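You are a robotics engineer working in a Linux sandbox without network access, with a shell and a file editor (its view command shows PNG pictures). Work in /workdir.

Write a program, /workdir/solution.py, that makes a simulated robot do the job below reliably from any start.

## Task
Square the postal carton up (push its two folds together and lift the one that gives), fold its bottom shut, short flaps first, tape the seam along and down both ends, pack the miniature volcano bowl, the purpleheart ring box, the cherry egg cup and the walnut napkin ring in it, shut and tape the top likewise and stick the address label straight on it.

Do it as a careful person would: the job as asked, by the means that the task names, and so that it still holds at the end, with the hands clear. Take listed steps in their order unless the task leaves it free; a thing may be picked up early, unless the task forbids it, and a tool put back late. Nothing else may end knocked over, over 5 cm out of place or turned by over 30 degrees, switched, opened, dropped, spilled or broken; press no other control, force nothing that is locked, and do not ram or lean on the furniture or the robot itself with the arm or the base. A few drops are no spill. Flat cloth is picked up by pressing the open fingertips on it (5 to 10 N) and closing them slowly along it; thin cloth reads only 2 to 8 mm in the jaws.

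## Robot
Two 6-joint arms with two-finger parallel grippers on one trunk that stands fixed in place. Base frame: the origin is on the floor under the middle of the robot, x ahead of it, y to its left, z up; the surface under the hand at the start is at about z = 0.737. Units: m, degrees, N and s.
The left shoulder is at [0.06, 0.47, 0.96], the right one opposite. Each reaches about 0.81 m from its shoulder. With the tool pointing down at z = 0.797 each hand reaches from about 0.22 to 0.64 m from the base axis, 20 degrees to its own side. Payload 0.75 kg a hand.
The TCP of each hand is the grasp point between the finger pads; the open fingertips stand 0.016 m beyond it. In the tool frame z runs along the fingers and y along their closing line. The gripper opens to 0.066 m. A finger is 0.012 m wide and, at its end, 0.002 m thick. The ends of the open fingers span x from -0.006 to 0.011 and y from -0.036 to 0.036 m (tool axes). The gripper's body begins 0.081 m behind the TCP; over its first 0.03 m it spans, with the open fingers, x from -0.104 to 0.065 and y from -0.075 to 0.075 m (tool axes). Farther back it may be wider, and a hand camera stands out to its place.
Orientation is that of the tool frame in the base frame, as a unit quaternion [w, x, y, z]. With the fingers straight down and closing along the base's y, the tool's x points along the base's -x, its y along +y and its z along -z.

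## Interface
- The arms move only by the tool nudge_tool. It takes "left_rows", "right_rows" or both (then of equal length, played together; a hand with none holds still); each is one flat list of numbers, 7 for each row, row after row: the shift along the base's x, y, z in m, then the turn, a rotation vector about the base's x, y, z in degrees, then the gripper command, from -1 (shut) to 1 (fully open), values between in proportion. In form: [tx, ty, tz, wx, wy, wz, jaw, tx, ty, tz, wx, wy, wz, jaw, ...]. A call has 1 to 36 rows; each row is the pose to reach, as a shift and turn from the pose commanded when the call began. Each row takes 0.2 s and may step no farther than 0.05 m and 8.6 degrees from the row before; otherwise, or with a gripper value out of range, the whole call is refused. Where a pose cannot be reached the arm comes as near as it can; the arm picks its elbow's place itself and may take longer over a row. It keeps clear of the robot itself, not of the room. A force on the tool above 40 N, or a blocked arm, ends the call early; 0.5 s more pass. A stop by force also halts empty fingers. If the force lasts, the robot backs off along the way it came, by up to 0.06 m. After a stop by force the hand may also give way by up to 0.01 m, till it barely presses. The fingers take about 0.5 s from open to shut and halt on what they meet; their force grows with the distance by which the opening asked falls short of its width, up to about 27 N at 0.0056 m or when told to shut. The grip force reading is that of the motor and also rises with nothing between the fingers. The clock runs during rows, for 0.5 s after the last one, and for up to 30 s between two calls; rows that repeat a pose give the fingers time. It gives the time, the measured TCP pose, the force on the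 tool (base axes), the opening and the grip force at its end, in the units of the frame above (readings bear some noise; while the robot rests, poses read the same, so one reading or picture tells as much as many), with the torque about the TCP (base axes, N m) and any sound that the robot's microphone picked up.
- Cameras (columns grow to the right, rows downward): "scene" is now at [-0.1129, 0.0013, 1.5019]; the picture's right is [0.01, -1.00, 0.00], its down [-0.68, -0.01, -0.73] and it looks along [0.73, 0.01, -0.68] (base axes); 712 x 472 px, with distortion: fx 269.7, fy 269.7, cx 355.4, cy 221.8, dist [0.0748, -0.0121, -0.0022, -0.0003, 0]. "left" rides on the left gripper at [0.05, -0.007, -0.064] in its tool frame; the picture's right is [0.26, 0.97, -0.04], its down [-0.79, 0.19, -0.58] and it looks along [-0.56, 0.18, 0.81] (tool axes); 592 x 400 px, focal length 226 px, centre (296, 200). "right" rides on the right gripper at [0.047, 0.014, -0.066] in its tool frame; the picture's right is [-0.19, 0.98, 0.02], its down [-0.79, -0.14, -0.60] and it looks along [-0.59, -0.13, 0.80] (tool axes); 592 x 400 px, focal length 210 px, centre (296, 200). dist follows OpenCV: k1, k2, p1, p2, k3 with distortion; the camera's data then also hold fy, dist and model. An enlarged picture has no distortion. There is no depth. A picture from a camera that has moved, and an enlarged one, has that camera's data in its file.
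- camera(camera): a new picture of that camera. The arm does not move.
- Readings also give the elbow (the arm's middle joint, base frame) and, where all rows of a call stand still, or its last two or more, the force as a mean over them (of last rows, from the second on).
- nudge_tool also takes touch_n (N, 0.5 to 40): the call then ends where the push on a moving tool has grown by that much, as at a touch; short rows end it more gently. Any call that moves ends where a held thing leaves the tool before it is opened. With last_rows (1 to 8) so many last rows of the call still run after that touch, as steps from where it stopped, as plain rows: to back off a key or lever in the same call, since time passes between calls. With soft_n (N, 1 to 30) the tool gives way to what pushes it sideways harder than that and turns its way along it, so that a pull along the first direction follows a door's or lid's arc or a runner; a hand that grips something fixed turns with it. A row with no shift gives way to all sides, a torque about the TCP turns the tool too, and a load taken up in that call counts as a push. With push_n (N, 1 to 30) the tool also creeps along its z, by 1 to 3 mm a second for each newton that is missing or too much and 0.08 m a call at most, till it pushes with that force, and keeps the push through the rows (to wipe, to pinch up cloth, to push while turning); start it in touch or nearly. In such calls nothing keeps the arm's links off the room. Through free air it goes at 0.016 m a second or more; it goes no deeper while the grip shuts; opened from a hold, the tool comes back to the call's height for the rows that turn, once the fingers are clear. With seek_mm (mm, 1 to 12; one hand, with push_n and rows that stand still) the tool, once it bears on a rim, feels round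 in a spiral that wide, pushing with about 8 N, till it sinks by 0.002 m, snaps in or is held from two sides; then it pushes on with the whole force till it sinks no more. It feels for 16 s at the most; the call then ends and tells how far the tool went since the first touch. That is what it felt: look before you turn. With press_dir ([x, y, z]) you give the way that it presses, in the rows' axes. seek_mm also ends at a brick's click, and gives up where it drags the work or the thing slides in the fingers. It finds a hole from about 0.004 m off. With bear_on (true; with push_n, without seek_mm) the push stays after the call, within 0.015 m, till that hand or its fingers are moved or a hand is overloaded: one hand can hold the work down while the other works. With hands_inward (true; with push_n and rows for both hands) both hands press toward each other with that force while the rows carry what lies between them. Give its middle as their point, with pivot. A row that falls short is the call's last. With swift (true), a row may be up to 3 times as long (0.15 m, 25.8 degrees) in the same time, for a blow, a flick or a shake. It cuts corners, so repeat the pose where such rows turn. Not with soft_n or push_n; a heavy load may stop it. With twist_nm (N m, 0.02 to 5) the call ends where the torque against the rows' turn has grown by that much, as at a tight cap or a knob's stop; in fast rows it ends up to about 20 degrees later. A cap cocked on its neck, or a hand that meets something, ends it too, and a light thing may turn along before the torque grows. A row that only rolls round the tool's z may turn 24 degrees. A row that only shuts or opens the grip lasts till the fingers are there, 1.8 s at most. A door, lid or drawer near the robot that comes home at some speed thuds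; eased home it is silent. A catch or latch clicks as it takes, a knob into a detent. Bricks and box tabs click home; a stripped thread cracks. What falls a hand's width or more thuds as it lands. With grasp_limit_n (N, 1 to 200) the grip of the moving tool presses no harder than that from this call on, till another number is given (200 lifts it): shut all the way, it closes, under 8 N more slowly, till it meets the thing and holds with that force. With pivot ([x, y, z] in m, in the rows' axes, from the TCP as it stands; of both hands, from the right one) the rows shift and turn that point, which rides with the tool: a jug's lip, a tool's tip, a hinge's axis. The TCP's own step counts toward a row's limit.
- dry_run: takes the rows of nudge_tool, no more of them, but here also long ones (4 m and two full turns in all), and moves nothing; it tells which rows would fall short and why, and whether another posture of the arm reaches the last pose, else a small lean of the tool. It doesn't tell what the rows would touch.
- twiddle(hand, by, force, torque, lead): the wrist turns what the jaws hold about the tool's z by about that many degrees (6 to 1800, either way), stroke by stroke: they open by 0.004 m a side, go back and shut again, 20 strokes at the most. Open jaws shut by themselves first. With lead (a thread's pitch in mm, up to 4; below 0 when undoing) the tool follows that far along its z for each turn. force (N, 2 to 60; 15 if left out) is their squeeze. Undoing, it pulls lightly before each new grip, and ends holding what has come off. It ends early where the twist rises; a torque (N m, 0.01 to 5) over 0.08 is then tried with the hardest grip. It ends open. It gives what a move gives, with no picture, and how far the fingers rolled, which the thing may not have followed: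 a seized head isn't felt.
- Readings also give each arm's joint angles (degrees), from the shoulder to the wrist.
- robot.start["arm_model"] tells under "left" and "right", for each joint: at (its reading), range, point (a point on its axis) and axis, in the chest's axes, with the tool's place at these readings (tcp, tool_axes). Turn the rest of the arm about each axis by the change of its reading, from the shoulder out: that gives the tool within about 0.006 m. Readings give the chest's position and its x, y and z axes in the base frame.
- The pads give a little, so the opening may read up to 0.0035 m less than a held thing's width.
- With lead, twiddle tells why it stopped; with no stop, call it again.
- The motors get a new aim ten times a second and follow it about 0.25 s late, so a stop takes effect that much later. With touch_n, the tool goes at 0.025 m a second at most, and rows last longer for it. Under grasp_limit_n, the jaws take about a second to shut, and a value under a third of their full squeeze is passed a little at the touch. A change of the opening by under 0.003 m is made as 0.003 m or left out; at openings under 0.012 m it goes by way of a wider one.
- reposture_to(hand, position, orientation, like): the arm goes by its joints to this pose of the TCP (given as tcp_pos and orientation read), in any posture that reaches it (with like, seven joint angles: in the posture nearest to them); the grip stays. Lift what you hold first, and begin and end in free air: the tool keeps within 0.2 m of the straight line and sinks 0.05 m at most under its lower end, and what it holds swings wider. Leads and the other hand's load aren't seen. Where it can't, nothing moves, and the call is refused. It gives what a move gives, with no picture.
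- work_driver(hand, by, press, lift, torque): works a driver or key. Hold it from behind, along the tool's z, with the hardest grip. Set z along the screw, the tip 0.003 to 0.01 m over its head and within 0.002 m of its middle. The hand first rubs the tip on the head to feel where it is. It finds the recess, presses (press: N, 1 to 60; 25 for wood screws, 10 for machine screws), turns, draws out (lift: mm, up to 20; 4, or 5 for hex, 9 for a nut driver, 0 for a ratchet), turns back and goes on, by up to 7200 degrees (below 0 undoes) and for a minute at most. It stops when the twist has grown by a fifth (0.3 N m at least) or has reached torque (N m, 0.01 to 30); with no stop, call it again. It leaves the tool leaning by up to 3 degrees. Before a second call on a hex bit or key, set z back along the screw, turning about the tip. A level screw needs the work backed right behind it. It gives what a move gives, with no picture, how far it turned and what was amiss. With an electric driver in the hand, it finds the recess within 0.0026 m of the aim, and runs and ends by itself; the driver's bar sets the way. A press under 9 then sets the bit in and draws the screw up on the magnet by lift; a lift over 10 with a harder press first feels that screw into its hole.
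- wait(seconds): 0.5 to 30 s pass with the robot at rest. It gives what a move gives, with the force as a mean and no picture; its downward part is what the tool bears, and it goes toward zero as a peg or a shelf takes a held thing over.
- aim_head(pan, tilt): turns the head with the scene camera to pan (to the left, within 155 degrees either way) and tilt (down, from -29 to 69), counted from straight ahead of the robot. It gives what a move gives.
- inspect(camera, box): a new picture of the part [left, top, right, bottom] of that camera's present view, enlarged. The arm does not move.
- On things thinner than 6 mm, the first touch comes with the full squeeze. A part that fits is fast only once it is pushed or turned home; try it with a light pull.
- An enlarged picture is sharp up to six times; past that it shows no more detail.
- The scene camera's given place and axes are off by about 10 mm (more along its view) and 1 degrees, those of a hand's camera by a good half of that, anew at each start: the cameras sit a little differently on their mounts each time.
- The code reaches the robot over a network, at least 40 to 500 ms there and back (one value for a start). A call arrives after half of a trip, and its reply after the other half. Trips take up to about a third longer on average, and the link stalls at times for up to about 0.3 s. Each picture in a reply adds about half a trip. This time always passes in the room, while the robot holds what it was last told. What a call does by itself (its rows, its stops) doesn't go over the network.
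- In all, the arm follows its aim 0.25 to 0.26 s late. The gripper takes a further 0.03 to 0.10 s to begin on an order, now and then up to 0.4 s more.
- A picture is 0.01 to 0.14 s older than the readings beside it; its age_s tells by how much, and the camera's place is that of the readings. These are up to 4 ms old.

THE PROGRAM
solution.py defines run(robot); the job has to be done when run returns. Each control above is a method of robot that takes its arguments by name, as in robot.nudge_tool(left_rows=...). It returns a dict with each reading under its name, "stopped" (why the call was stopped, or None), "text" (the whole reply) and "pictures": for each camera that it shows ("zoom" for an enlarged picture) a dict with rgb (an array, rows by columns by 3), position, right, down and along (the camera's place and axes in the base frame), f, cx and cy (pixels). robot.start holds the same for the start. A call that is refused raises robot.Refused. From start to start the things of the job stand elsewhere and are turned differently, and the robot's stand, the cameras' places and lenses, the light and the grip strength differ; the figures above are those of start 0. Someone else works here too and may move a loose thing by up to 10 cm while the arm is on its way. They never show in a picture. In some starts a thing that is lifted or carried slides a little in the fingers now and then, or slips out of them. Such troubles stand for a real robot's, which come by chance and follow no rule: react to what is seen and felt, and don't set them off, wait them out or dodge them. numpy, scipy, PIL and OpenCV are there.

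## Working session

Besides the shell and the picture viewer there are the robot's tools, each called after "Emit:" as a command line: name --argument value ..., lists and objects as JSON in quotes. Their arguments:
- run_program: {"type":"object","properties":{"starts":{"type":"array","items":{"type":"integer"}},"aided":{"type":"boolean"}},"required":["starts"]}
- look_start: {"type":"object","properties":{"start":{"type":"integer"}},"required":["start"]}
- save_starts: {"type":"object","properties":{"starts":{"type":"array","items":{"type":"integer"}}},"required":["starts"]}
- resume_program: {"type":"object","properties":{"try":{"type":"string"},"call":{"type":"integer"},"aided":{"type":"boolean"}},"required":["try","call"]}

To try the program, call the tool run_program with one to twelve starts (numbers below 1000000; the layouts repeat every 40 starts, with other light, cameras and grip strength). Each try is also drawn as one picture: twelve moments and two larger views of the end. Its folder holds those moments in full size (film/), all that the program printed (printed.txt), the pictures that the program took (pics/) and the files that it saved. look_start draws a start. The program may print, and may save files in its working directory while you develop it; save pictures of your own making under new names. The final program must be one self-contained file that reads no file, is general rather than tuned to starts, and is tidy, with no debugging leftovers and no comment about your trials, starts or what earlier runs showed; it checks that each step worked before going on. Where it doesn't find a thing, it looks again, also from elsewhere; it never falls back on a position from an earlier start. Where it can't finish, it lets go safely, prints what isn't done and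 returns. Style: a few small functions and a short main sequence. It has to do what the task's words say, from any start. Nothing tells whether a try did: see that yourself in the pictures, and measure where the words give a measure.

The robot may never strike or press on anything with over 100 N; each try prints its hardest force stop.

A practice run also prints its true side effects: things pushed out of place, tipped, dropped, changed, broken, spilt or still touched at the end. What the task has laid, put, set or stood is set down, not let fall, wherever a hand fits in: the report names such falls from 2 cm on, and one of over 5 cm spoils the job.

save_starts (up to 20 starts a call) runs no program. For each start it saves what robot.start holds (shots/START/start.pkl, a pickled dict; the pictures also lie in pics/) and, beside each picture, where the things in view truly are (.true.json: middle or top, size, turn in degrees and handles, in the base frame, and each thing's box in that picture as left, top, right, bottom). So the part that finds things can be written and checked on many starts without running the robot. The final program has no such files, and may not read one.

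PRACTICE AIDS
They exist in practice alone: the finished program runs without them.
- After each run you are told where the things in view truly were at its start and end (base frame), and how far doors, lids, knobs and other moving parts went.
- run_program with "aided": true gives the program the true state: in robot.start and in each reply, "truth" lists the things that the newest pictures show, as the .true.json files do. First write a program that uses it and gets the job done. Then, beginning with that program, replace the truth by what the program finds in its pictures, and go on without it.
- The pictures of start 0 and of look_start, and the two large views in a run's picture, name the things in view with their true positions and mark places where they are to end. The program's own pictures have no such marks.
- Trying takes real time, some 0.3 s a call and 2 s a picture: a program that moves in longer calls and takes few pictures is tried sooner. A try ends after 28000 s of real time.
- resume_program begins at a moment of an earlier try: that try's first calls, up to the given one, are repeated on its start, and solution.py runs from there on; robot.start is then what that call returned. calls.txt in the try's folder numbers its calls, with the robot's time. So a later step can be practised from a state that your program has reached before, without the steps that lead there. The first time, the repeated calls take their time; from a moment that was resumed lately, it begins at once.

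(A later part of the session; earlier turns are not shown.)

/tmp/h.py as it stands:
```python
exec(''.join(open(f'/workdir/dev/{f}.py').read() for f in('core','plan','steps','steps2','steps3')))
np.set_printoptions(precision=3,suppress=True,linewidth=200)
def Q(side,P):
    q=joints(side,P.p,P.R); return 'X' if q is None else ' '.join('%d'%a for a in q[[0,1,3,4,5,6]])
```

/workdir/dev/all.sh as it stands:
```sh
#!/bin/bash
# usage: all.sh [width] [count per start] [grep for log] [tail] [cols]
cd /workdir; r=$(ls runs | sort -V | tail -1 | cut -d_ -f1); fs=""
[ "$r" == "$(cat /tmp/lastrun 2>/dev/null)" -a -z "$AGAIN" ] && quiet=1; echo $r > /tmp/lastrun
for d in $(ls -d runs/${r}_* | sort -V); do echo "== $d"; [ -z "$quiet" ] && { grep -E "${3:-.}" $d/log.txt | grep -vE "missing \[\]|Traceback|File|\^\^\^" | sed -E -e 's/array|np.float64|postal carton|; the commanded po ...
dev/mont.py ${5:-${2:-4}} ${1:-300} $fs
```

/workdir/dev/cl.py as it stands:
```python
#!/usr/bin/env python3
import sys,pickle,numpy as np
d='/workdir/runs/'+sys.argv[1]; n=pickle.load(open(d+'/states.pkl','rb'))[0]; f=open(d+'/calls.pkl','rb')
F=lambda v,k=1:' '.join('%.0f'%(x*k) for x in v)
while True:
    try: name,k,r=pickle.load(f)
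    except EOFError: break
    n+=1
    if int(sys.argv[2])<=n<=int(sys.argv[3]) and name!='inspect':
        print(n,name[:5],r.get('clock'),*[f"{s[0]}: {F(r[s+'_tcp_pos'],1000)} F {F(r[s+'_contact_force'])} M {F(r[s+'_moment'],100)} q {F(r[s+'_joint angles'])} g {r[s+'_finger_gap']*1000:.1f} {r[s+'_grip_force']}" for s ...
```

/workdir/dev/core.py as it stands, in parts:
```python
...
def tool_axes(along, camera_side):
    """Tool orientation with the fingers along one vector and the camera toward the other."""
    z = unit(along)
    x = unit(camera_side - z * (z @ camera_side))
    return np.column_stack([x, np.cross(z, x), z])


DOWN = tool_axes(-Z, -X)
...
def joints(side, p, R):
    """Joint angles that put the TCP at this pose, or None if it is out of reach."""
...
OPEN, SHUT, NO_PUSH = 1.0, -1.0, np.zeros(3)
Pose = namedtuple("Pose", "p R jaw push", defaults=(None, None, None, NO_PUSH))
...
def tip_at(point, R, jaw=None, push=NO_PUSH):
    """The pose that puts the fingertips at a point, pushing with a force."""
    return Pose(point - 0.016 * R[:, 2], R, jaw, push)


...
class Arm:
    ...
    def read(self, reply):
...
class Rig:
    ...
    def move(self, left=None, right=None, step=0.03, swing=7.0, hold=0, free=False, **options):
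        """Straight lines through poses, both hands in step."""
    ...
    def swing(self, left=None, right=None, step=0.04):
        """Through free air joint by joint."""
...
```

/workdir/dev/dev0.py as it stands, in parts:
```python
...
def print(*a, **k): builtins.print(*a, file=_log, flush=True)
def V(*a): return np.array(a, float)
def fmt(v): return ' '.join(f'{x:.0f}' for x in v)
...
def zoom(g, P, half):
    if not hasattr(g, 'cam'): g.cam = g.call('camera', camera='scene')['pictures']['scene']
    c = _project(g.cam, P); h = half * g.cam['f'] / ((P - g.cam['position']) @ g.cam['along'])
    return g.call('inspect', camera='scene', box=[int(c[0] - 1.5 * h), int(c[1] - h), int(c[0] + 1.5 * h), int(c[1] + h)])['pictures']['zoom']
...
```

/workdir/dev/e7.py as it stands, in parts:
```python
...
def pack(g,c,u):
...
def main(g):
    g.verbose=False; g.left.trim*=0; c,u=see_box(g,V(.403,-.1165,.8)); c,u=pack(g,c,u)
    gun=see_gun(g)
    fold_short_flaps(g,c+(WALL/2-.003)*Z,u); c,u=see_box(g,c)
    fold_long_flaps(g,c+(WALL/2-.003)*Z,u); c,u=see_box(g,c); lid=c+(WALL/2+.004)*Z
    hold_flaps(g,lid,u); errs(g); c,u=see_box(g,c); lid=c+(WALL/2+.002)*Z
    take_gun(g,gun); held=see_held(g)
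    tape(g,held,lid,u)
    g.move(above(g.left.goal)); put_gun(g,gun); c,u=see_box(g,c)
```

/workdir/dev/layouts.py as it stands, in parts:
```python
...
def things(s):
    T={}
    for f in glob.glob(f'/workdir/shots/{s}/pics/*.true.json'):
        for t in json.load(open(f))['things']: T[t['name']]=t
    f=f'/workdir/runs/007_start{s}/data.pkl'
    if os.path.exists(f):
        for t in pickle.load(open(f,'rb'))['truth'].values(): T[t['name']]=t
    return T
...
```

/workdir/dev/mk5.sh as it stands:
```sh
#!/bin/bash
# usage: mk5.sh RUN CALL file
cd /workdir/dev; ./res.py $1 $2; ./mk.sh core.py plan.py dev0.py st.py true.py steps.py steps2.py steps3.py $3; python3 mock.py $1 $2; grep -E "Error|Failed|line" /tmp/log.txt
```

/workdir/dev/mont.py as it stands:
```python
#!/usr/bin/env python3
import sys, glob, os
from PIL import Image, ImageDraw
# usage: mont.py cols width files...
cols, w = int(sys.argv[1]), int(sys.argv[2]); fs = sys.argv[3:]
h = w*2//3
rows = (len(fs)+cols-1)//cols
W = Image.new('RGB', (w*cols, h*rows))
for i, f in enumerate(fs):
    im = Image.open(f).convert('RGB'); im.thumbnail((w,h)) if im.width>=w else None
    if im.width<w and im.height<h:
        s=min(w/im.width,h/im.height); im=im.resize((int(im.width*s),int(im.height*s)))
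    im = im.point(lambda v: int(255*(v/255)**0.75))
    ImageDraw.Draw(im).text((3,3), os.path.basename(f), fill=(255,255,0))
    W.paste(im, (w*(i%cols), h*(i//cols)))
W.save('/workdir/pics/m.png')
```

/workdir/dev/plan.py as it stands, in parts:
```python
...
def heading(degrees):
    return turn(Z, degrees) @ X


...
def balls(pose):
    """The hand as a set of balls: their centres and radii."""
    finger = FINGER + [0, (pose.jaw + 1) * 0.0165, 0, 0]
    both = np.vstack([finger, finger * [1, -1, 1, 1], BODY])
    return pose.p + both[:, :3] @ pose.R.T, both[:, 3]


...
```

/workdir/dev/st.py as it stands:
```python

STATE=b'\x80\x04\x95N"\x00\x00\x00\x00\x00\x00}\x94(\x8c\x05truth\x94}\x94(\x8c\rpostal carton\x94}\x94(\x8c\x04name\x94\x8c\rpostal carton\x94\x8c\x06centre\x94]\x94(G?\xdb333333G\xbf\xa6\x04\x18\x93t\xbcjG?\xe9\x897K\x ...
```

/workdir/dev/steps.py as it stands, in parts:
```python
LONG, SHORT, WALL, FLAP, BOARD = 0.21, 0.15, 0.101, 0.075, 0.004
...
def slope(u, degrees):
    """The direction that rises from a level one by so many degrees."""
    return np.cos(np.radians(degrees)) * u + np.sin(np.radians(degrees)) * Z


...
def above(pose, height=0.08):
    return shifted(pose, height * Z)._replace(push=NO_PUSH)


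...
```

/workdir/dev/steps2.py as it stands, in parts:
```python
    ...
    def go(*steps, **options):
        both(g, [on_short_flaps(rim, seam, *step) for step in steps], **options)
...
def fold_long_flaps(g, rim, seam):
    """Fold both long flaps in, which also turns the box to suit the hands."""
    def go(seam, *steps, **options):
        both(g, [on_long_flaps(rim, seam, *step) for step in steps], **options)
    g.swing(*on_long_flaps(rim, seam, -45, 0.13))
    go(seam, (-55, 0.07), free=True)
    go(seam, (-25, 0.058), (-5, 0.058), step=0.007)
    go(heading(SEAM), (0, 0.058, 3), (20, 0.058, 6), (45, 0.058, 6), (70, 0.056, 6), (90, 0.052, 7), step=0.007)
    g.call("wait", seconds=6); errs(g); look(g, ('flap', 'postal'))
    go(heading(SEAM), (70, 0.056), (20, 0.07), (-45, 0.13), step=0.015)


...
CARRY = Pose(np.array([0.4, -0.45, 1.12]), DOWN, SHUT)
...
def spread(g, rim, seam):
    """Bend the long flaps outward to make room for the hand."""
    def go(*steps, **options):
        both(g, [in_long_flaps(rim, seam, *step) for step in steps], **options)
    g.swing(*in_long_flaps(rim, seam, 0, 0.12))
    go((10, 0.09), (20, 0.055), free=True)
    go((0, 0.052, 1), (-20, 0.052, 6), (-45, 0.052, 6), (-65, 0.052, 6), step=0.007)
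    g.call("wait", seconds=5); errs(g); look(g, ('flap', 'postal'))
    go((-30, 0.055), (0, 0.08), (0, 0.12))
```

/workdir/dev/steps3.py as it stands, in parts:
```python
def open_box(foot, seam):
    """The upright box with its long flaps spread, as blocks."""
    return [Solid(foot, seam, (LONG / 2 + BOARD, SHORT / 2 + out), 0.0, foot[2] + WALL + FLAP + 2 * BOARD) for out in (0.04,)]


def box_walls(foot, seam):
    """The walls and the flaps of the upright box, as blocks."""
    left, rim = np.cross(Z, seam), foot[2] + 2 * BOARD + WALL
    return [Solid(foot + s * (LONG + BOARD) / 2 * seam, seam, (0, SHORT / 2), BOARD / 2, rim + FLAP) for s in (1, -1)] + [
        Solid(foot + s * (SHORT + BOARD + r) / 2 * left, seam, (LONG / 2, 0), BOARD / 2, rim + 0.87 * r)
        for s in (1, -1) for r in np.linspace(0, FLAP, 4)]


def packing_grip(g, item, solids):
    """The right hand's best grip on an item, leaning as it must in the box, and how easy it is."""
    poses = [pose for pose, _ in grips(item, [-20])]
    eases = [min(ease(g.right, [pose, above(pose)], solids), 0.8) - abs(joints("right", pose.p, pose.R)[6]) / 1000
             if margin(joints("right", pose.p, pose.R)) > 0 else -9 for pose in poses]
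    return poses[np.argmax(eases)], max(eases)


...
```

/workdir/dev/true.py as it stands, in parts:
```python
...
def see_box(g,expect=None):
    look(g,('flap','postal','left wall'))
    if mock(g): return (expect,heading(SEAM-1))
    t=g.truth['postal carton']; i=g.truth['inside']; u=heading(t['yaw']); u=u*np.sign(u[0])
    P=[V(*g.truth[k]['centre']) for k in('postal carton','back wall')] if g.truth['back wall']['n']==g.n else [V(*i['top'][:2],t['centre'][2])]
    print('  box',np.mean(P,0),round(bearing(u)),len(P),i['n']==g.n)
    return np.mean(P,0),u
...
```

View /workdir/pics/m.png

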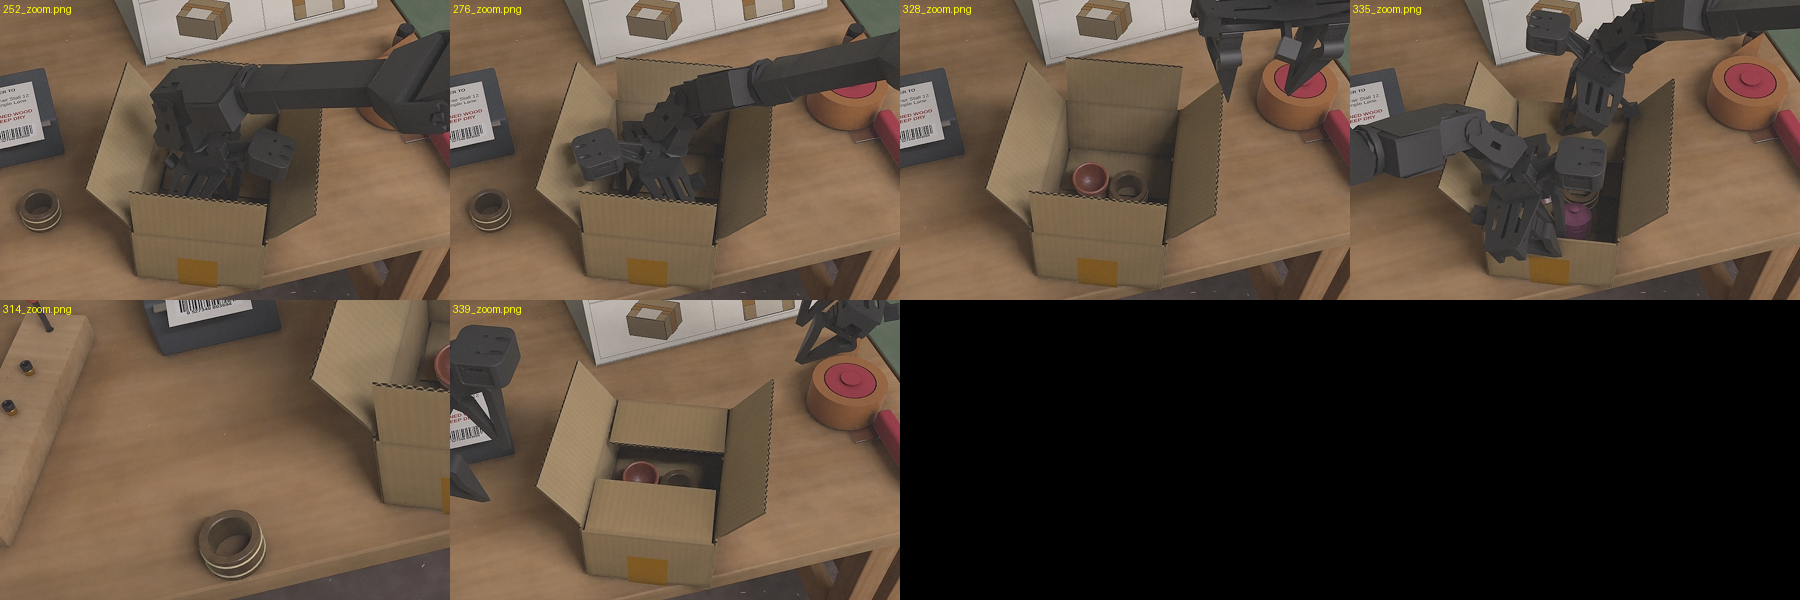

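```bash
cd /workdir; dev/cl.py 076_start23 289 296 | cut -c1-250; ls runs/076_start23/film | tail -3; dev/mont.py 2 700 $(ls runs/076_start23/film/* | tail -2)
```

```text
289 nudge 523.0 l: 286 -81 929 F 4 -7 -1 M -9 -3 -2 q 62 40 0 59 20 65 -52 g 66.0 0.0 r: 519 -145 935 F 0 -0 -3 M 7 -4 1 q 29 31 0 73 21 58 -52 g 65.8 0.0
290 nudge 525.0 l: 335 70 966 F 4 -6 -0 M 8 2 0 q 46 18 0 88 26 64 -71 g 66.0 0.0 r: 469 -296 968 F 6 2 0 M -3 -3 -5 q 13 10 0 99 26 60 -70 g 65.8 0.2
292 nudge 527.0 l: 441 66 949 F -6 3 0 M 8 -3 8 q 29 35 0 77 62 70 -105 g 66.0 0.2 r: 321 -281 948 F 4 0 -2 M 5 5 2 q 8 -12 0 146 81 50 -124 g 65.8 0.0
293 nudge 528.1 l: 431 31 894 F -6 4 1 M 5 3 -8 q 33 42 0 77 66 64 -109 g 66.0 0.0 r: 336 -250 897 F -3 -2 2 M 6 4 6 q 16 2 0 146 102 45 -144 g 65.8 0.1
294 nudge 530.4 l: 425 -9 913 F -6 8 0 M -4 2 -1 q 38 43 0 71 65 61 -101 g 66.0 0.0 r: 354 -204 913 F -4 -5 0 M -1 -2 2 q 24 3 0 139 103 39 -135 g 65.8 0.0
295 nudge 533.2 l: 456 -19 874 F 7 -5 -2 M -5 5 7 q 37 49 0 65 64 56 -97 g 66.0 0.1 r: 372 -176 879 F 2 2 -4 M 5 2 1 q 29 12 0 133 109 35 -137 g 65.8 0.1
296 repos 534.0 l: 456 -18 874 F -4 3 0 M -5 -6 10 q 37 49 0 65 64 56 -97 g 66.0 0.1 r: 373 -177 880 F 3 2 -4 M 3 1 1 q 28 12 0 133 108 35 -137 g 65.8 0.0
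09_495s.png
10_523s.png
11_535s.png
```

View /workdir/pics/m.png

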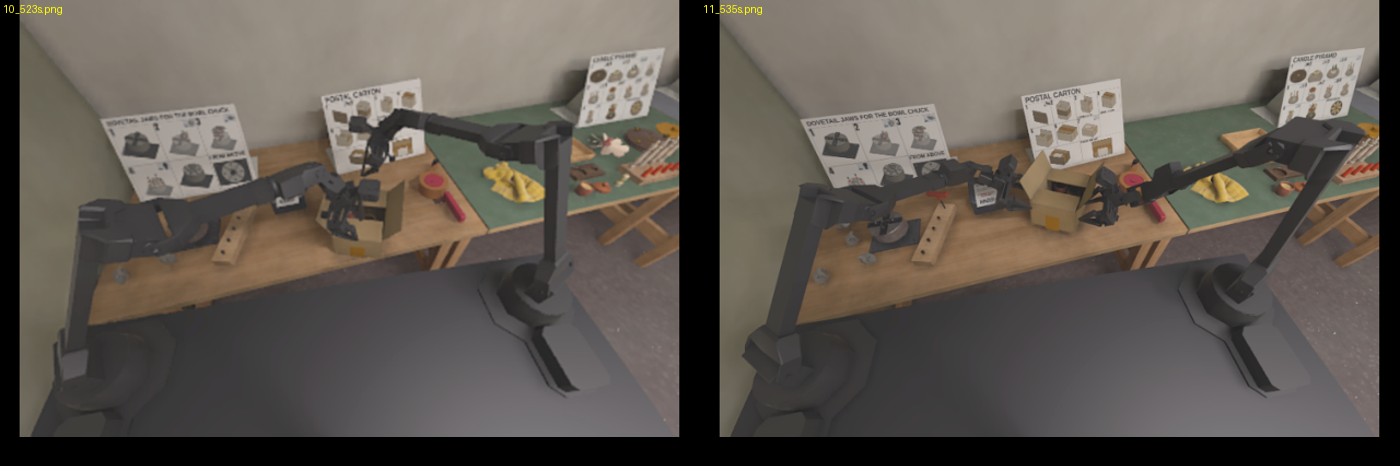

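```bash
cd /workdir/dev
python3 - <<'E'
s=open('steps2.py').read()
s=s.replace("(-20, 0.052, 6), (-45, 0.052, 6), (-65, 0.052, 6), step","(-20, 0.052, 5), (-38, 0.052, 5), step")
s=s.replace("go(seam, (-55, 0.07), free=True)\n    go(seam, (-25, 0.058), (-5, 0.058), step=0.007)","go(seam, (-45, 0.065), free=True)\n    go(seam, (-25, 0.06), (-5, 0.06), step=0.007)")
open('steps2.py','w').write(s)
s=open('steps3.py').read()
s=s.replace("(SHORT + BOARD + r) / 2 * left, seam, (LONG / 2, 0), BOARD / 2, rim + 0.87 * r)","(SHORT + BOARD + 0.65 * r) / 2 * left, seam, (LONG / 2, 0), BOARD / 2, rim + r)").replace("for out in (0.04,)","for out in (0.03,)")
s+='''

LABEL, FEEDER, NIP = (0.114, 0.076), 0.075, 0.014


def on_label(centre, along, pitch, jaw, back=0.0):
    """The left fingers, one over the other, at the near edge of the label."""
    return tip_at(centre - (LABEL[0] / 2 - NIP + back) * along, tool_axes(slope(along, -pitch), np.cross(Z, along)), jaw)


def take_label(g, centre, along):
    g.swing(above(on_label(centre, along, 18, -0.2, 0.05), 0.1))
    g.move([on_label(centre, along, 18, -0.2, 0.05), on_label(centre, along, 18, -0.2, 0.025)], step=0.02, free=True); note_label(g)
    g.move([on_label(centre, along, 18, -0.2), on_label(centre, along, 18, SHUT)], step=0.008, hold=3); note_label(g)
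    for k in (0.01, 0.03, 0.06, 0.1):
        g.move(above(on_label(centre, along, 18, SHUT, 0.3 * k), k), step=0.006); note_label(g)


def stick_label(g, lid, seam):
    centre = lid + 0.03 * np.cross(Z, seam)
    g.move([above(on_label(centre, seam, 18, SHUT), 0.1)], step=0.02, free=True); note_label(g)
    for z, pitch in ((0.04, 18), (0.02, 22), (0.006, 27)):
        g.move(above(on_label(centre, seam, pitch, SHUT), z), step=0.006); note_label(g)

    def dab(along, force, up=0.0):
        return tip_at(centre + along * seam + up * Z, tool_axes(-Z, -seam), 0.2, -force * Z)
    g.swing(right=dab(0.04, 0, 0.15))
    g.move(right=dab(0.04, 0, 0.02), free=True)
    g.move(right=[dab(0.04, 0), dab(0.04, 7)], step=0.006); note_label(g)
    g.move(g.left.goal._replace(jaw=-0.8), hold=2); note_label(g)
    g.move(above(on_label(centre, seam, 27, -0.8, 0.04), 0.008), step=0.004); note_label(g)
    g.move(above(on_label(centre + 0.12 * np.cross(Z, seam), seam, 27, -0.8, 0.06), 0.08))
    g.move(right=dab(-0.048, 6), step=0.006); note_label(g)
    g.move(right=dab(-0.048, 0, 0.15)); g.swing(right=CARRY); note_label(g)
'''
open('steps3.py','w').write(s)
s=open('true.py').read()
s+='''def note_label(g):
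    a=g.left; zoom(g,a.tip+.03*a.R[:,2],.1); t=g.truth['address label']; f=g.truth['label feeder']
    print(g.n,'label',t['n']==g.n,{k:v for k,v in t.items() if k not in('name','box','n','size')},'feeder',f['centre'][:2],'tip',fmt(a.tip*1000),'F',fmt(a.force),'gap',a.gap)
def see_label(g):
    zoom(g,V(.56,.13,.82),.1); t=g.truth['address label']; u=heading(t['yaw']+90); return V(*t['centre']),u*np.sign(u[0])
'''
open('true.py','w').write(s)
s=open('e7.py').read()
s=s.replace("g.left.trim*=0; c,u=see_box(g,V(.403,-.1165,.8)); c,u=pack(g,c,u)","g.left.trim*=0; c,u=see_box(g,V(.403,-.1165,.8)); spread(g,c+(WALL/2-.003)*Z,u); c,u=see_box(g,c); c,u=pack(g,c,u)")
s+='''    g.swing(Pose(V(.4,.25,1.0),DOWN)); take_label(g,*see_label(g)); stick_label(g,c+(WALL/2+.004)*Z,u)
'''
open('e7.py','w').write(s)
E
./mk5.sh 074_start23 181 e7.py; grep -E " in " /tmp/log.txt | grep -v " T "; cat > /tmp/p.py <<'E'
exec(open('/tmp/h.py').read())
for h in (-15,0,15):
  print(Q('left',on_label(np.array([.56,.13,.82]),heading(h),18,0)),'|',Q('left',on_label(np.array([.56,.13,.82]),heading(h),18,0,.05)))
P=on_label(np.array([.42,-.1,.86]),heading(-18),27,0); print(Q('left',P))
D=tip_at(np.array([.42,-.1,.855])+.04*heading(-18),tool_axes(-Z,-heading(-18)),.2); print(Q('right',D))
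(a,ra),(b,rb)=balls(P),balls(D); print((norm(a[:,None]-b,axis=2)-ra[:,None]-rb).min())
E
python3 /tmp/p.py
```

```text
/workdir/runs/074_start23 181
mock done
  File "<string>", line 1036, in pack
  File "<string>", line 978, in put_in
  File "<string>", line 503, in pick
  File "<string>", line 192, in swing
Failed: a place is out of the right arm's reach
  in 0.006987369577630572 49 48 0 71 -3 81 171
  File "<string>", line 1036, in pack
  File "<string>", line 978, in put_in
  File "<string>", line 503, in pick
  File "<string>", line 192, in swing
46 39 112 -138 49 71 | 51 36 121 -136 55 74
53 44 101 -110 54 55 | 59 41 108 -107 59 59
57 51 84 -89 64 42 | 63 49 88 -86 68 45
74 47 74 -80 48 20
41 41 62 0 75 59
0.05209211235470235
```

```bash
cd /workdir/dev; sed -i 's/tool_axes(slope(along, -pitch), np.cross(Z, along))/tool_axes(slope(along, -pitch), np.cross(along, Z))/; s/ease(g.right, \[pose, above(pose)\], solids), 0.8/ease(g.right, [pose, above(pose), above(pose, 0.205)], solids), 0.8/' steps3.py; ./mk5.sh 074_start23 181 e7.py; grep -E " in " /tmp/log.txt | grep -v " T "
```

```text
/workdir/runs/074_start23 181
mock done
  in 0.006987369577630593 49 48 0 71 -3 81 171
  in 0.007342469843199546 44 38 0 92 25 42 -75
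  in 0.011043750091994386 45 37 0 93 -3 31 6
  in 0.009215651044975206 47 47 0 72 -17 73 133
```

Emit:
resume_program --try "074_start23" --call 181 --aided true

```text
start 23: the program ran to its end; ended at 728 s after 247 calls; force stops 0; side effects: none; picture: runs/077_start23/film.png
truly, at the start (base frame, m): postal carton middle [0.464, -0.086, 0.748], turned -92.0 degrees; miniature volcano bowl middle [0.308, 0.203, 0.757], turned 6.0 degrees; postal carton inside top [0.42, -0.085, 0.825], turned -92.0 degrees; purpleheart ring box middle [0.367, 0.11, 0.767], turned -79.0 degrees; cherry egg cup middle [0.395, 0.184, 0.767], turned 90.0 degrees; walnut napkin ring middle [0.436, 0.104, 0.762], turned -62.0 degrees; address label middle [0.56, 0.132, 0.821], turned -82.0 degrees; jaw screw middle [0.415, 0.323, 0.78], turned 167.0 degrees; jaw screw middle [0.37, 0.333, 0.78], turned 167.0 degrees; red hex key middle [0.557, 0.29, 0.803], turned -103.0 degrees; jaw screw middle [0.459, 0.313, 0.78], turned 167.0 degrees; postal carton front bottom flap middle [0.376, -0.083, 0.748], turned to 0.0 degrees (shut 90.0, open 0.0); postal carton left bottom flap middle [0.381, -0.053, 0.754], turned to 0.0 degrees (shut 90.0, open 0.0); postal carton back bottom flap middle [0.37, -0.233, 0.757], turned to 0.0 degrees (shut 90.0, open 0.0); jaw screw middle [0.504, 0.302, 0.78], turned 167.0 degrees; screw rack middle [0.459, 0.313, 0.765], turned -103.0 degrees
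truly, at the end (base frame, m): postal carton middle [0.337, -0.025, 0.798], turned -17.0 degrees; address label middle [0.321, -0.072, 0.852], turned -109.0 degrees; postal carton front top flap middle [0.326, -0.062, 0.849], turned to 90.3 degrees (shut 90.0, open 0.0); postal carton left top flap middle [0.251, -0.078, 0.845], turned to 90.1 degrees (shut 90.0, open 0.0); postal carton right top flap middle [0.382, -0.121, 0.845], turned to 90.9 degrees (shut 90.0, open 0.0); postal carton back top flap middle [0.307, -0.137, 0.849], turned to 90.3 degrees (shut 90.0, open 0.0); postal carton left wall middle [0.215, -0.068, 0.798], turned to 88.2 degrees (shut 90.0, open 0.0); postal carton front bottom flap middle [0.326, -0.062, 0.748], turned to 90.0 degrees (shut 90.0, open 0.0); postal carton right wall middle [0.419, -0.131, 0.799], turned to 88.2 degrees (shut 90.0, open 0.0); postal carton back wall middle [0.296, -0.173, 0.798], turned to 91.8 degrees (shut 90.0, open 0.0); postal carton back bottom flap middle [0.307, -0.137, 0.748], turned to 90.0 degrees (shut 90.0, open 0.0); label feeder middle [0.585, 0.135, 0.784], turned -82.0 degrees; screw rack middle [0.459, 0.313, 0.765], turned -103.0 degrees; red hex key middle [0.557, 0.29, 0.803], turned -103.0 degrees; red tape gun middle [0.515, -0.438, 0.775], turned 6.0 degrees
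truly, parts that move: postal carton front bottom flap turns from 90 (shut) to 0 (open) degrees: 0 at the start, 0 to 90.3 on the way, 90 at the end; postal carton left bottom flap turns from 90 (shut) to 0 (open) degrees: 0 at the start, 0 to 90.8 on the way, 89.7 at the end; postal carton back bottom flap turns from 90 (shut) to 0 (open) degrees: 0 at the start, 0 to 90.3 on the way, 90 at the end; postal carton right bottom flap turns from 90 (shut) to 0 (open) degrees: 90.7 at the start, 89.7 to 90.7 on the way, 89.7 at the end; postal carton right wall turns from 90 (shut) to 0 (open) degrees: 88.3 at the start, 88.2 to 88.3 on the way, 88.2 at the end; postal carton left wall turns from 90 (shut) to 0 (open) degrees: 88.3 at the start, 88.2 to 88.3 on the way, 88.2 at the end; postal carton back wall turns from 90 (shut) to 0 (open) degrees: 91.7 at the start, 91.7 to 91.8 on the way, 91.8 at the end; postal carton right top flap turns from 90 (shut) to 0 (open) degrees: 0 at the start, 0 to 150.5 on the way, 90.9 at the end
```

```bash
cd /workdir; dev/all.sh 450 12 . 12 4 | sed 's/ miss.*fix/ fix/' | grep -vE "^pass|^ in|0.746\] " | sed -e 's/ang.*box//' -e 's/foot_top_z//'
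```

```text
== runs/077_start23
 T 183 bbf:90 btf:1 fbf:90 ftf:1 ltf:-0 lw:88 0.425, -0.052, 0.798] yaw -18.0 tilt 90 rtf:1
 box 0.4035 -0.126 0.798 ] -18 2 False
 -7 -7 3 F 0 -10 4, -0 2 2 F 3 6 7 T188 bbf:90 btf:-32 fbf:90 ftf:-24 lbf:90 ltf:-0 0.421, -0.049, 0.798] yaw -17.0 tilt 90 rtf:1
 T 190 bbf:90 btf:-15 fbf:90 ftf:-10 ltf:-0 lw:88 0.414, -0.044, 0.798] yaw -17.0 tilt 90 rbf:90 rtf:1
 box 0.3935 -0.118 0.798 ] -17 2 False
 T 210 lw:88 0.414, -0.044, 0.798] yaw -17.0 tilt 90
 2 2 3 F 4 -3 1, 2 -1 -1 F 1 1 2 T212 lw:88 0.414, -0.045, 0.8] yaw -17.0 tilt 91
 T 215 bbf:90 btf:-16 ftf:-10 ltf:-0 lw:88 0.413, -0.046, 0.798] yaw -17.0 tilt 90 rtf:1
 box 0.3925 -0.1205 0.798 ] -17 2 False
 T 232 lw:88 0.413, -0.046, 0.798] yaw -17.0 tilt 90
 -3 2 2 F 4 -3 0, 3 5 12 F -2 -2 12 T234 lw:88 0.413, -0.046, 0.798] yaw -17.0 tilt 90
 T 237 bbf:90 btf:-16 ftf:-11 ltf:-0 lw:88 0.413, -0.046, 0.798] yaw -17.0 tilt 90 rtf:1
 box 0.3925 -0.1205 0.798 ] -17 2 False
 T 254 lw:88 0.413, -0.046, 0.798] yaw -17.0 tilt 90
 2 -2 2 F 3 -4 0, 4 3 7 F -2 -2 8 T256 lw:88 0.413, -0.046, 0.798] yaw -17.0 tilt 90
 T 259 bbf:90 btf:-16 ftf:-11 ltf:-0 lw:88 0.413, -0.046, 0.798] yaw -17.0 tilt 90 rtf:1
 box 0.3925 -0.1205 0.798 ] -17 2 False
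 T 277 lw:88 0.413, -0.046, 0.798] yaw -17.0 tilt 90
 1 1 -0 F 5 -3 0, 2 -1 1 F 1 2 3 T279 lw:88 0.413, -0.047, 0.799] yaw -17.0 tilt 90
 T 282 bbf:90 btf:-16 ftf:-11 ltf:-0 lw:88 0.414, -0.048, 0.798] yaw -18.0 tilt 90 rtf:1
 box 0.3925 -0.122 0.798 ] -18 2 False
miniature volcano bowl -27 39 17 23
purpleheart ring box -32 -22 28 0
cherry egg cup 18 29 27 7
walnut napkin ring 28 -22 23 8
 6 2 -0 F 3 -4 7, -5 3 -5 F -0 1 5 T286 btf:-16 fbf:90 ftf:-17 lbf:90 ltf:90 0.413, -0.048, 0.798] yaw -17.0 tilt 90 rbf:90 rtf:98
 ! 287 stopped in row 11 (left hand): the held thing left the tool
 1 -0 0 F 3 -4 1, 0 0 -0 F -0 -0 3 T291 bbf:90 fbf:90 ftf:-11 lbf:90 ltf:150 0.419, -0.051, 0.798] yaw -19.0 tilt 90 rbf:90 rtf:150
0.0244 0.0229
 T 294 btf:-16 ftf:-11 lbf:90 ltf:87 lw:88 0.42, -0.053, 0.798] yaw -21.0 tilt 90 rbf:90 rtf:91
 box 0.3945 -0.1255 0.798 ] -21 2 False
 -1 -2 1 F -1 1 12, 2 3 4 F -1 -1 16 T300 bbf:90 btf:90 fbf:90 ftf:90 lbf:90 ltf:90 0.415, -0.052, 0.798] yaw -19.0 tilt 90 rtf:91
 T 302 bbf:90 btf:52 fbf:90 ftf:52 ltf:88 lw:88 0.415, -0.052, 0.798] yaw -19.0 tilt 90 rtf:91
 box 0.3925 -0.1255 0.798 ] -19 2 False
 -6 -4 -2 F -0 -2 17, -2 3 1 F 4 2 -1 T306 bbf:90 btf:90 fbf:90 ftf:85 lbf:90 ltf:90 lw:88 0.415, -0.047, 0.798] yaw -19.0 tilt 90 rbf:90 rtf:91
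 box 0.3915 -0.1205 0.798 ] -19 2 False
gap 0.0224
held 141 36 137 -4 -1 -2
319 roller -146 1 -50  392 -120 -19 90 85 fix 13 -1 -10
321 roller -131 1 -64  392 -120 -19 90 85 fix 11 -2 -5
323 roller -132 -0 -58  392 -120 -19 90 85 fix 10 -1 -7
<rip> 325 roller -120 -3 -63  391 -120 -19 90 85 fix 17 2 -4
<snap, rip> 327 roller -121 -0 -39  390 -120 -19 90 85 fix 21 2 -6
<rip> 329 roller -119 0 -22  390 -120 -19 90 85 fix 24 1 -7
<rip> 331 roller -120 2 -6  390 -120 -19 90 85 fix 25 0 -8
334 roller -93 0 22  391 -120 -19 90 85 fix 19 -0 -5
336 roller -99 -0 28  391 -120 -19 90 85 fix 18 0 -9
<rip> 338 roller -103 -1 12  391 -120 -19 90 90 fix 20 1 -4
<rip> 340 roller -64 -2 13  391 -120 -19 90 90 fix 13 3 -3
<rip> 342 roller -45 -1 14  391 -120 -19 90 90 fix 9 3 -3
<rip> 344 roller -25 -1 13  391 -120 -19 90 90 fix 10 4 -3
<rip> 346 roller 3 -0 13  391 -120 -19 90 90 fix 8 4 -3
 2 1 1 F 2 -2 17, -4 4 -0 F 4 1 5]
349 roller -2 0 13  391 -120 -19 90 90 fix 9 4 -4
<rip, rip> 351 roller 38 -3 12  391 -120 -19 90 90 fix 6 6 -4
<rip> 353 roller 72 -0 13  391 -120 -19 90 90 fix 3 6 -4
<rip> 355 roller 105 0 13  391 -120 -19 90 90 fix 1 6 -4
358 roller 134 22 -15  391 -120 -19 90 90 fix 1 -16 1
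360 roller 135 -1 -10  391 -120 -19 90 90 fix -1 -14 1
<rip> 362 roller 121 6 -19  391 -120 -19 90 90 fix -13 -21 11
365 roller 122 -0 -16  394 -121 -19 90 90 fix -17 -21 17
<rip> 367 roller 122 -0 -30  394 -121 -19 90 90 fix -15 -21 19
<rip> 369 roller 121 1 -44  394 -121 -19 90 90 fix -15 -21 20
<snap, rip> 371 roller 122 1 -60  394 -121 -19 90 90 fix -15 -22 20
<snap> 373 roller 124 0 -55  394 -121 -19 90 90 fix -20 -22 17
375 roller 129 -0 -52  394 -121 -19 90 90 fix -21 -22 11
377 roller 134 -2 -49  394 -121 -19 90 90 fix -19 -20 3
 3 -0 1 F -0 1 -3, -2 -2 -2 F 0 -0 2 T385 tape gun 0.515, -0.438, 0.775] yaw 6.0 tilt 0
 T 390 btf:90 fbf:90 ftf:90 lbf:90 ltf:91 lw:88 0.416, -0.048, 0.798] yaw -19.0 tilt 90 rbf:90 rtf:91
 box 0.3935 -0.121 0.798 ] -19 2 False
396 label True {centre: 0.56, 0.132, 0.821], yaw: -82.0, tilt: 0, : 0.821, 0.822]} feeder 0.585, 0.135] tip 493 120 822 F -4 5 3 gap 0.026
398 label True {centre: 0.56, 0.132, 0.826], yaw: -82.0, tilt: 0, : 0.821, 0.832]} feeder 0.585, 0.135] tip 517 123 830 F -9 6 9 gap 0.0003
400 label True {centre: 0.558, 0.135, 0.828], yaw: -83.0, tilt: 1, : 0.821, 0.834]} feeder 0.585, 0.135] tip 515 127 832 F 4 -4 -2 gap 0.0
402 label True {centre: 0.55, 0.135, 0.837], yaw: -83.0, tilt: 16, : 0.821, 0.853]} feeder 0.585, 0.135] tip 508 127 849 F 4 -5 -4 gap 0.0
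404 label True {centre: 0.536, 0.134, 0.853], yaw: -83.0, tilt: 34, : 0.824, 0.883]} feeder 0.585, 0.135] tip 500 126 879 F 4 -5 -4 gap 0.0
406 label True {centre: 0.524, 0.133, 0.895], yaw: -83.0, tilt: 34, : 0.866, 0.924]} feeder 0.585, 0.135] tip 488 125 921 F 2 -4 -3 gap 0.0
408 label True {centre: 0.398, -0.089, 0.932], yaw: -110.0, tilt: 33, : 0.903, 0.96]} feeder 0.585, 0.135] tip 363 -78 955 F -2 7 0 gap 0.0
410 label True {centre: 0.401, -0.09, 0.872], yaw: -110.0, tilt: 24, : 0.851, 0.894]} feeder 0.585, 0.135] tip 362 -78 889 F 0 -2 0 gap 0.0
412 label True {centre: 0.401, -0.094, 0.864], yaw: -111.0, tilt: 13, : 0.851, 0.877]} feeder 0.585, 0.135] tip 359 -80 871 F -2 6 2 gap 0.0
414 label True {centre: 0.401, -0.097, 0.859], yaw: -111.0, tilt: 0, : 0.851, 0.868]} feeder 0.585, 0.135] tip 360 -82 862 F -2 6 2 gap 0.0
418 label True {centre: 0.401, -0.097, 0.859], yaw: -111.0, tilt: 0, : 0.851, 0.868]} feeder 0.585, 0.135] tip 360 -82 862 F -2 6 3 gap 0.0
420 label True {centre: 0.401, -0.097, 0.858], yaw: -111.0, tilt: 0, : 0.851, 0.866]} feeder 0.585, 0.135] tip 360 -82 862 F -2 4 -0 gap 0.006
422 label True {centre: 0.399, -0.096, 0.852], yaw: -111.0, tilt: 0, : 0.85, 0.853]} feeder 0.585, 0.135] tip 325 -63 859 F 1 -6 -3 gap 0.006
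425 label True {centre: 0.322, -0.072, 0.852], yaw: -109.0, tilt: 0, : 0.85, 0.853]} feeder 0.585, 0.135] tip 343 54 930 F 2 -4 -2 gap 0.006
428 label True {centre: 0.321, -0.072, 0.852], yaw: -109.0, tilt: 0, : 0.851, 0.853]} feeder 0.585, 0.135] tip 343 54 930 F 1 -4 -3 gap 0.006
```

View /workdir/pics/m.png

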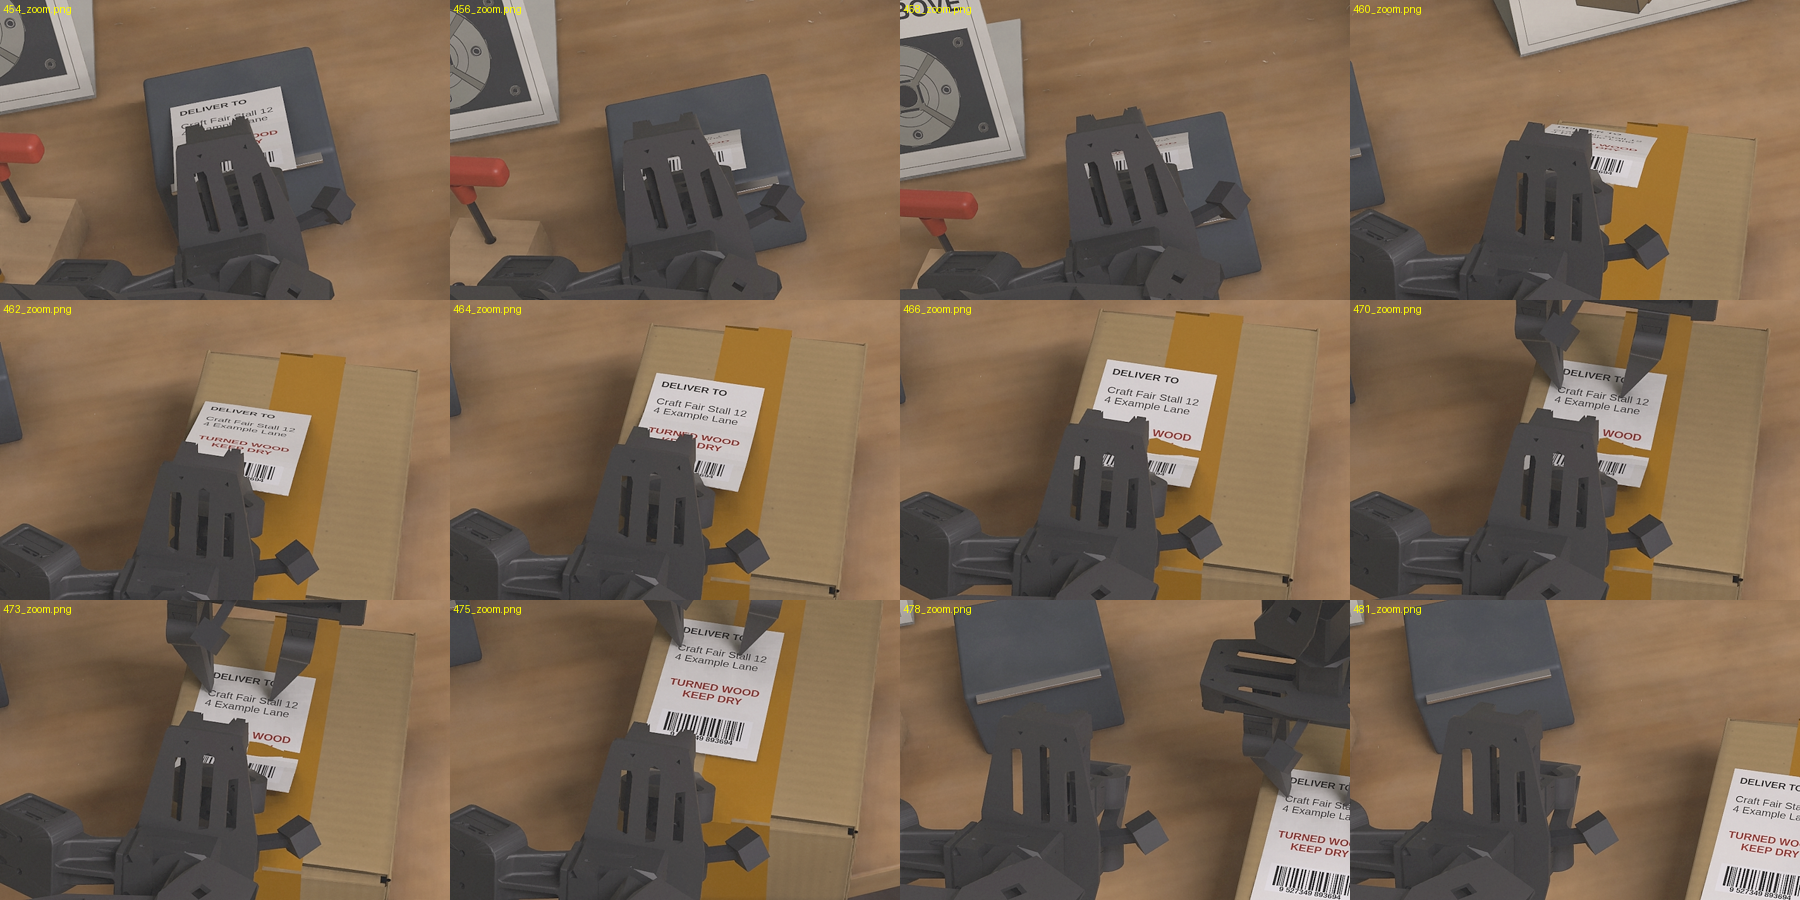

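```bash
cd /workdir/dev
cat layouts.py | head -12; cat ../runs/077_start23/pics/454_zoom.json | tr -d ' \n'; echo; python3 - <<'E'
import sys; sys.argv=['x']
import io,contextlib
with contextlib.redirect_stdout(io.StringIO()):
    from layouts import things
import numpy as np, collections
near=collections.Counter(); sizes=collections.defaultdict(list)
for s in range(30):
    T=things(s); T=T if isinstance(T,dict) else {t['name']:t for t in T}
    row=[]
    for n,t in T.items():
        if 'centre' in t and 'size' in t:
            c=t['centre']; sizes[n].append(t['size']+[t.get('tilt',0)])
            if .2<c[0]<.68 and -.6<c[1]<.4: near[n]+=1
    g=lambda k:next((t for n,t in T.items() if k in n),None)
    f=lambda t:'%3.0f %4.0f %4.0f'%(t['centre'][0]*100,t['centre'][1]*100,t['yaw']) if t else ' '*13
    print(s,*[f(g(k) if k!='pc' else T['postal carton'])+'|' for k in('pc','gun','feeder','rack')],*['%2.0f %3.0f,'%tuple(np.array(g(k)['centre'][:2])*100) if g(k) else '' for k in('bowl','ring box','egg','napkin')])
print(near)
for n in near: print(n,np.min(sizes[n],0),np.max(sizes[n],0))
E
```

```text
import pickle,json,glob,os,numpy as np,cv2
def things(s):
    T={}
    for f in glob.glob(f'/workdir/shots/{s}/pics/*.true.json'):
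        for t in json.load(open(f))['things']: T[t['name']]=t
    f=f'/workdir/runs/007_start{s}/data.pkl'
    if os.path.exists(f):
        for t in pickle.load(open(f,'rb'))['truth'].values(): T[t['name']]=t
    return T
if __name__=='__main__':
  W=np.full((5*190,4*370,3),255,np.uint8); names=set()
  for s in range(20):
{"position":[-0.1239,-0.0146,1.4876],"right":[-0.173,-0.9849,0.0],"down":[-0.7759,0.1363,-0.616],"along":[0.6067,-0.1066,-0.7878],"f":2120.4,"cx":967.8,"cy":460.1,"age_s":0.029}
0  47  -11  -94|              |              |  51   22 -113| 36  16, 35   9, 47  11, 29  -4,
1  47   -7  -71|  50  -38  -14|  59   17  -98|  44   34 -100| 30  24, 32  16, 39  23, 42  11,
2  39   -5  -85|  49  -38   50|  56   14 -113|  42   33  -79| 38   9, 29  20, 32  11, 35  18,
3  42  -18  -74|  38  -53   11|              |  46   21  -97| 33  14, 48   2, 40  12, 38  -1,
4  36  -16  -87|              |  64    7 -100|  48   25  -87| 43  12, 46   5, 50  15, 31  -1,
5  40   -4  -73|  46  -35    6|  64   19 -100|  42   36  -74| 50  18, 40  14, 47  27, 36  23,
6  48  -12  -95|  48  -48   37|  64    6  -95|  56   28  -84| 38  15, 39   3, 48   0, 48  11,
7  47  -12  -75|              |  60   12  -76|  45   27  -73| 46   3, 30  10, 36  15, 39   4,
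8  43   -7  -60|  56  -39    4|  55   19  -66|  39   32  -98| 37  16, 40  24, 31   9, 28  19,
9  43   -9  -97|              |  58   10  -90|  47   31 -105| 30  22, 45  18, 29   3, 37   6,
10  42  -17  -79|              |              |  52   25 -111| 34  14, 40   3, 48   3, 45  16,
11  50  -10 -111|  56  -41   -5|  61   15  -89|  47   29  -76| 41  19, 32  -0, 41   9, 47   9,
12  37  -12  -87|              |              |              | 46   4, 35   4, 45  13, 38  14,
13  37  -13  -94|              |  55    9  -81|  46   23  -79| 26  10, 64 -10, 39  12, 34   7,
14  42   -8  -85|              |              |  44   32 -107| 33  20, 29  10, 36   9, 44  19,
15  39  -16    5|  46  -38  -22|  53    7  -90|  43   26 -117| 40   3, 37  15, 31   0, 31  15,
16  43  -13  -89|              |              |  42   26  -83| 27  13, 45  14, 28   3, 36  15,Traceback (most recent call last):
  File "<stdin>", line 16, in <module>
KeyError: 'postal carton'
```

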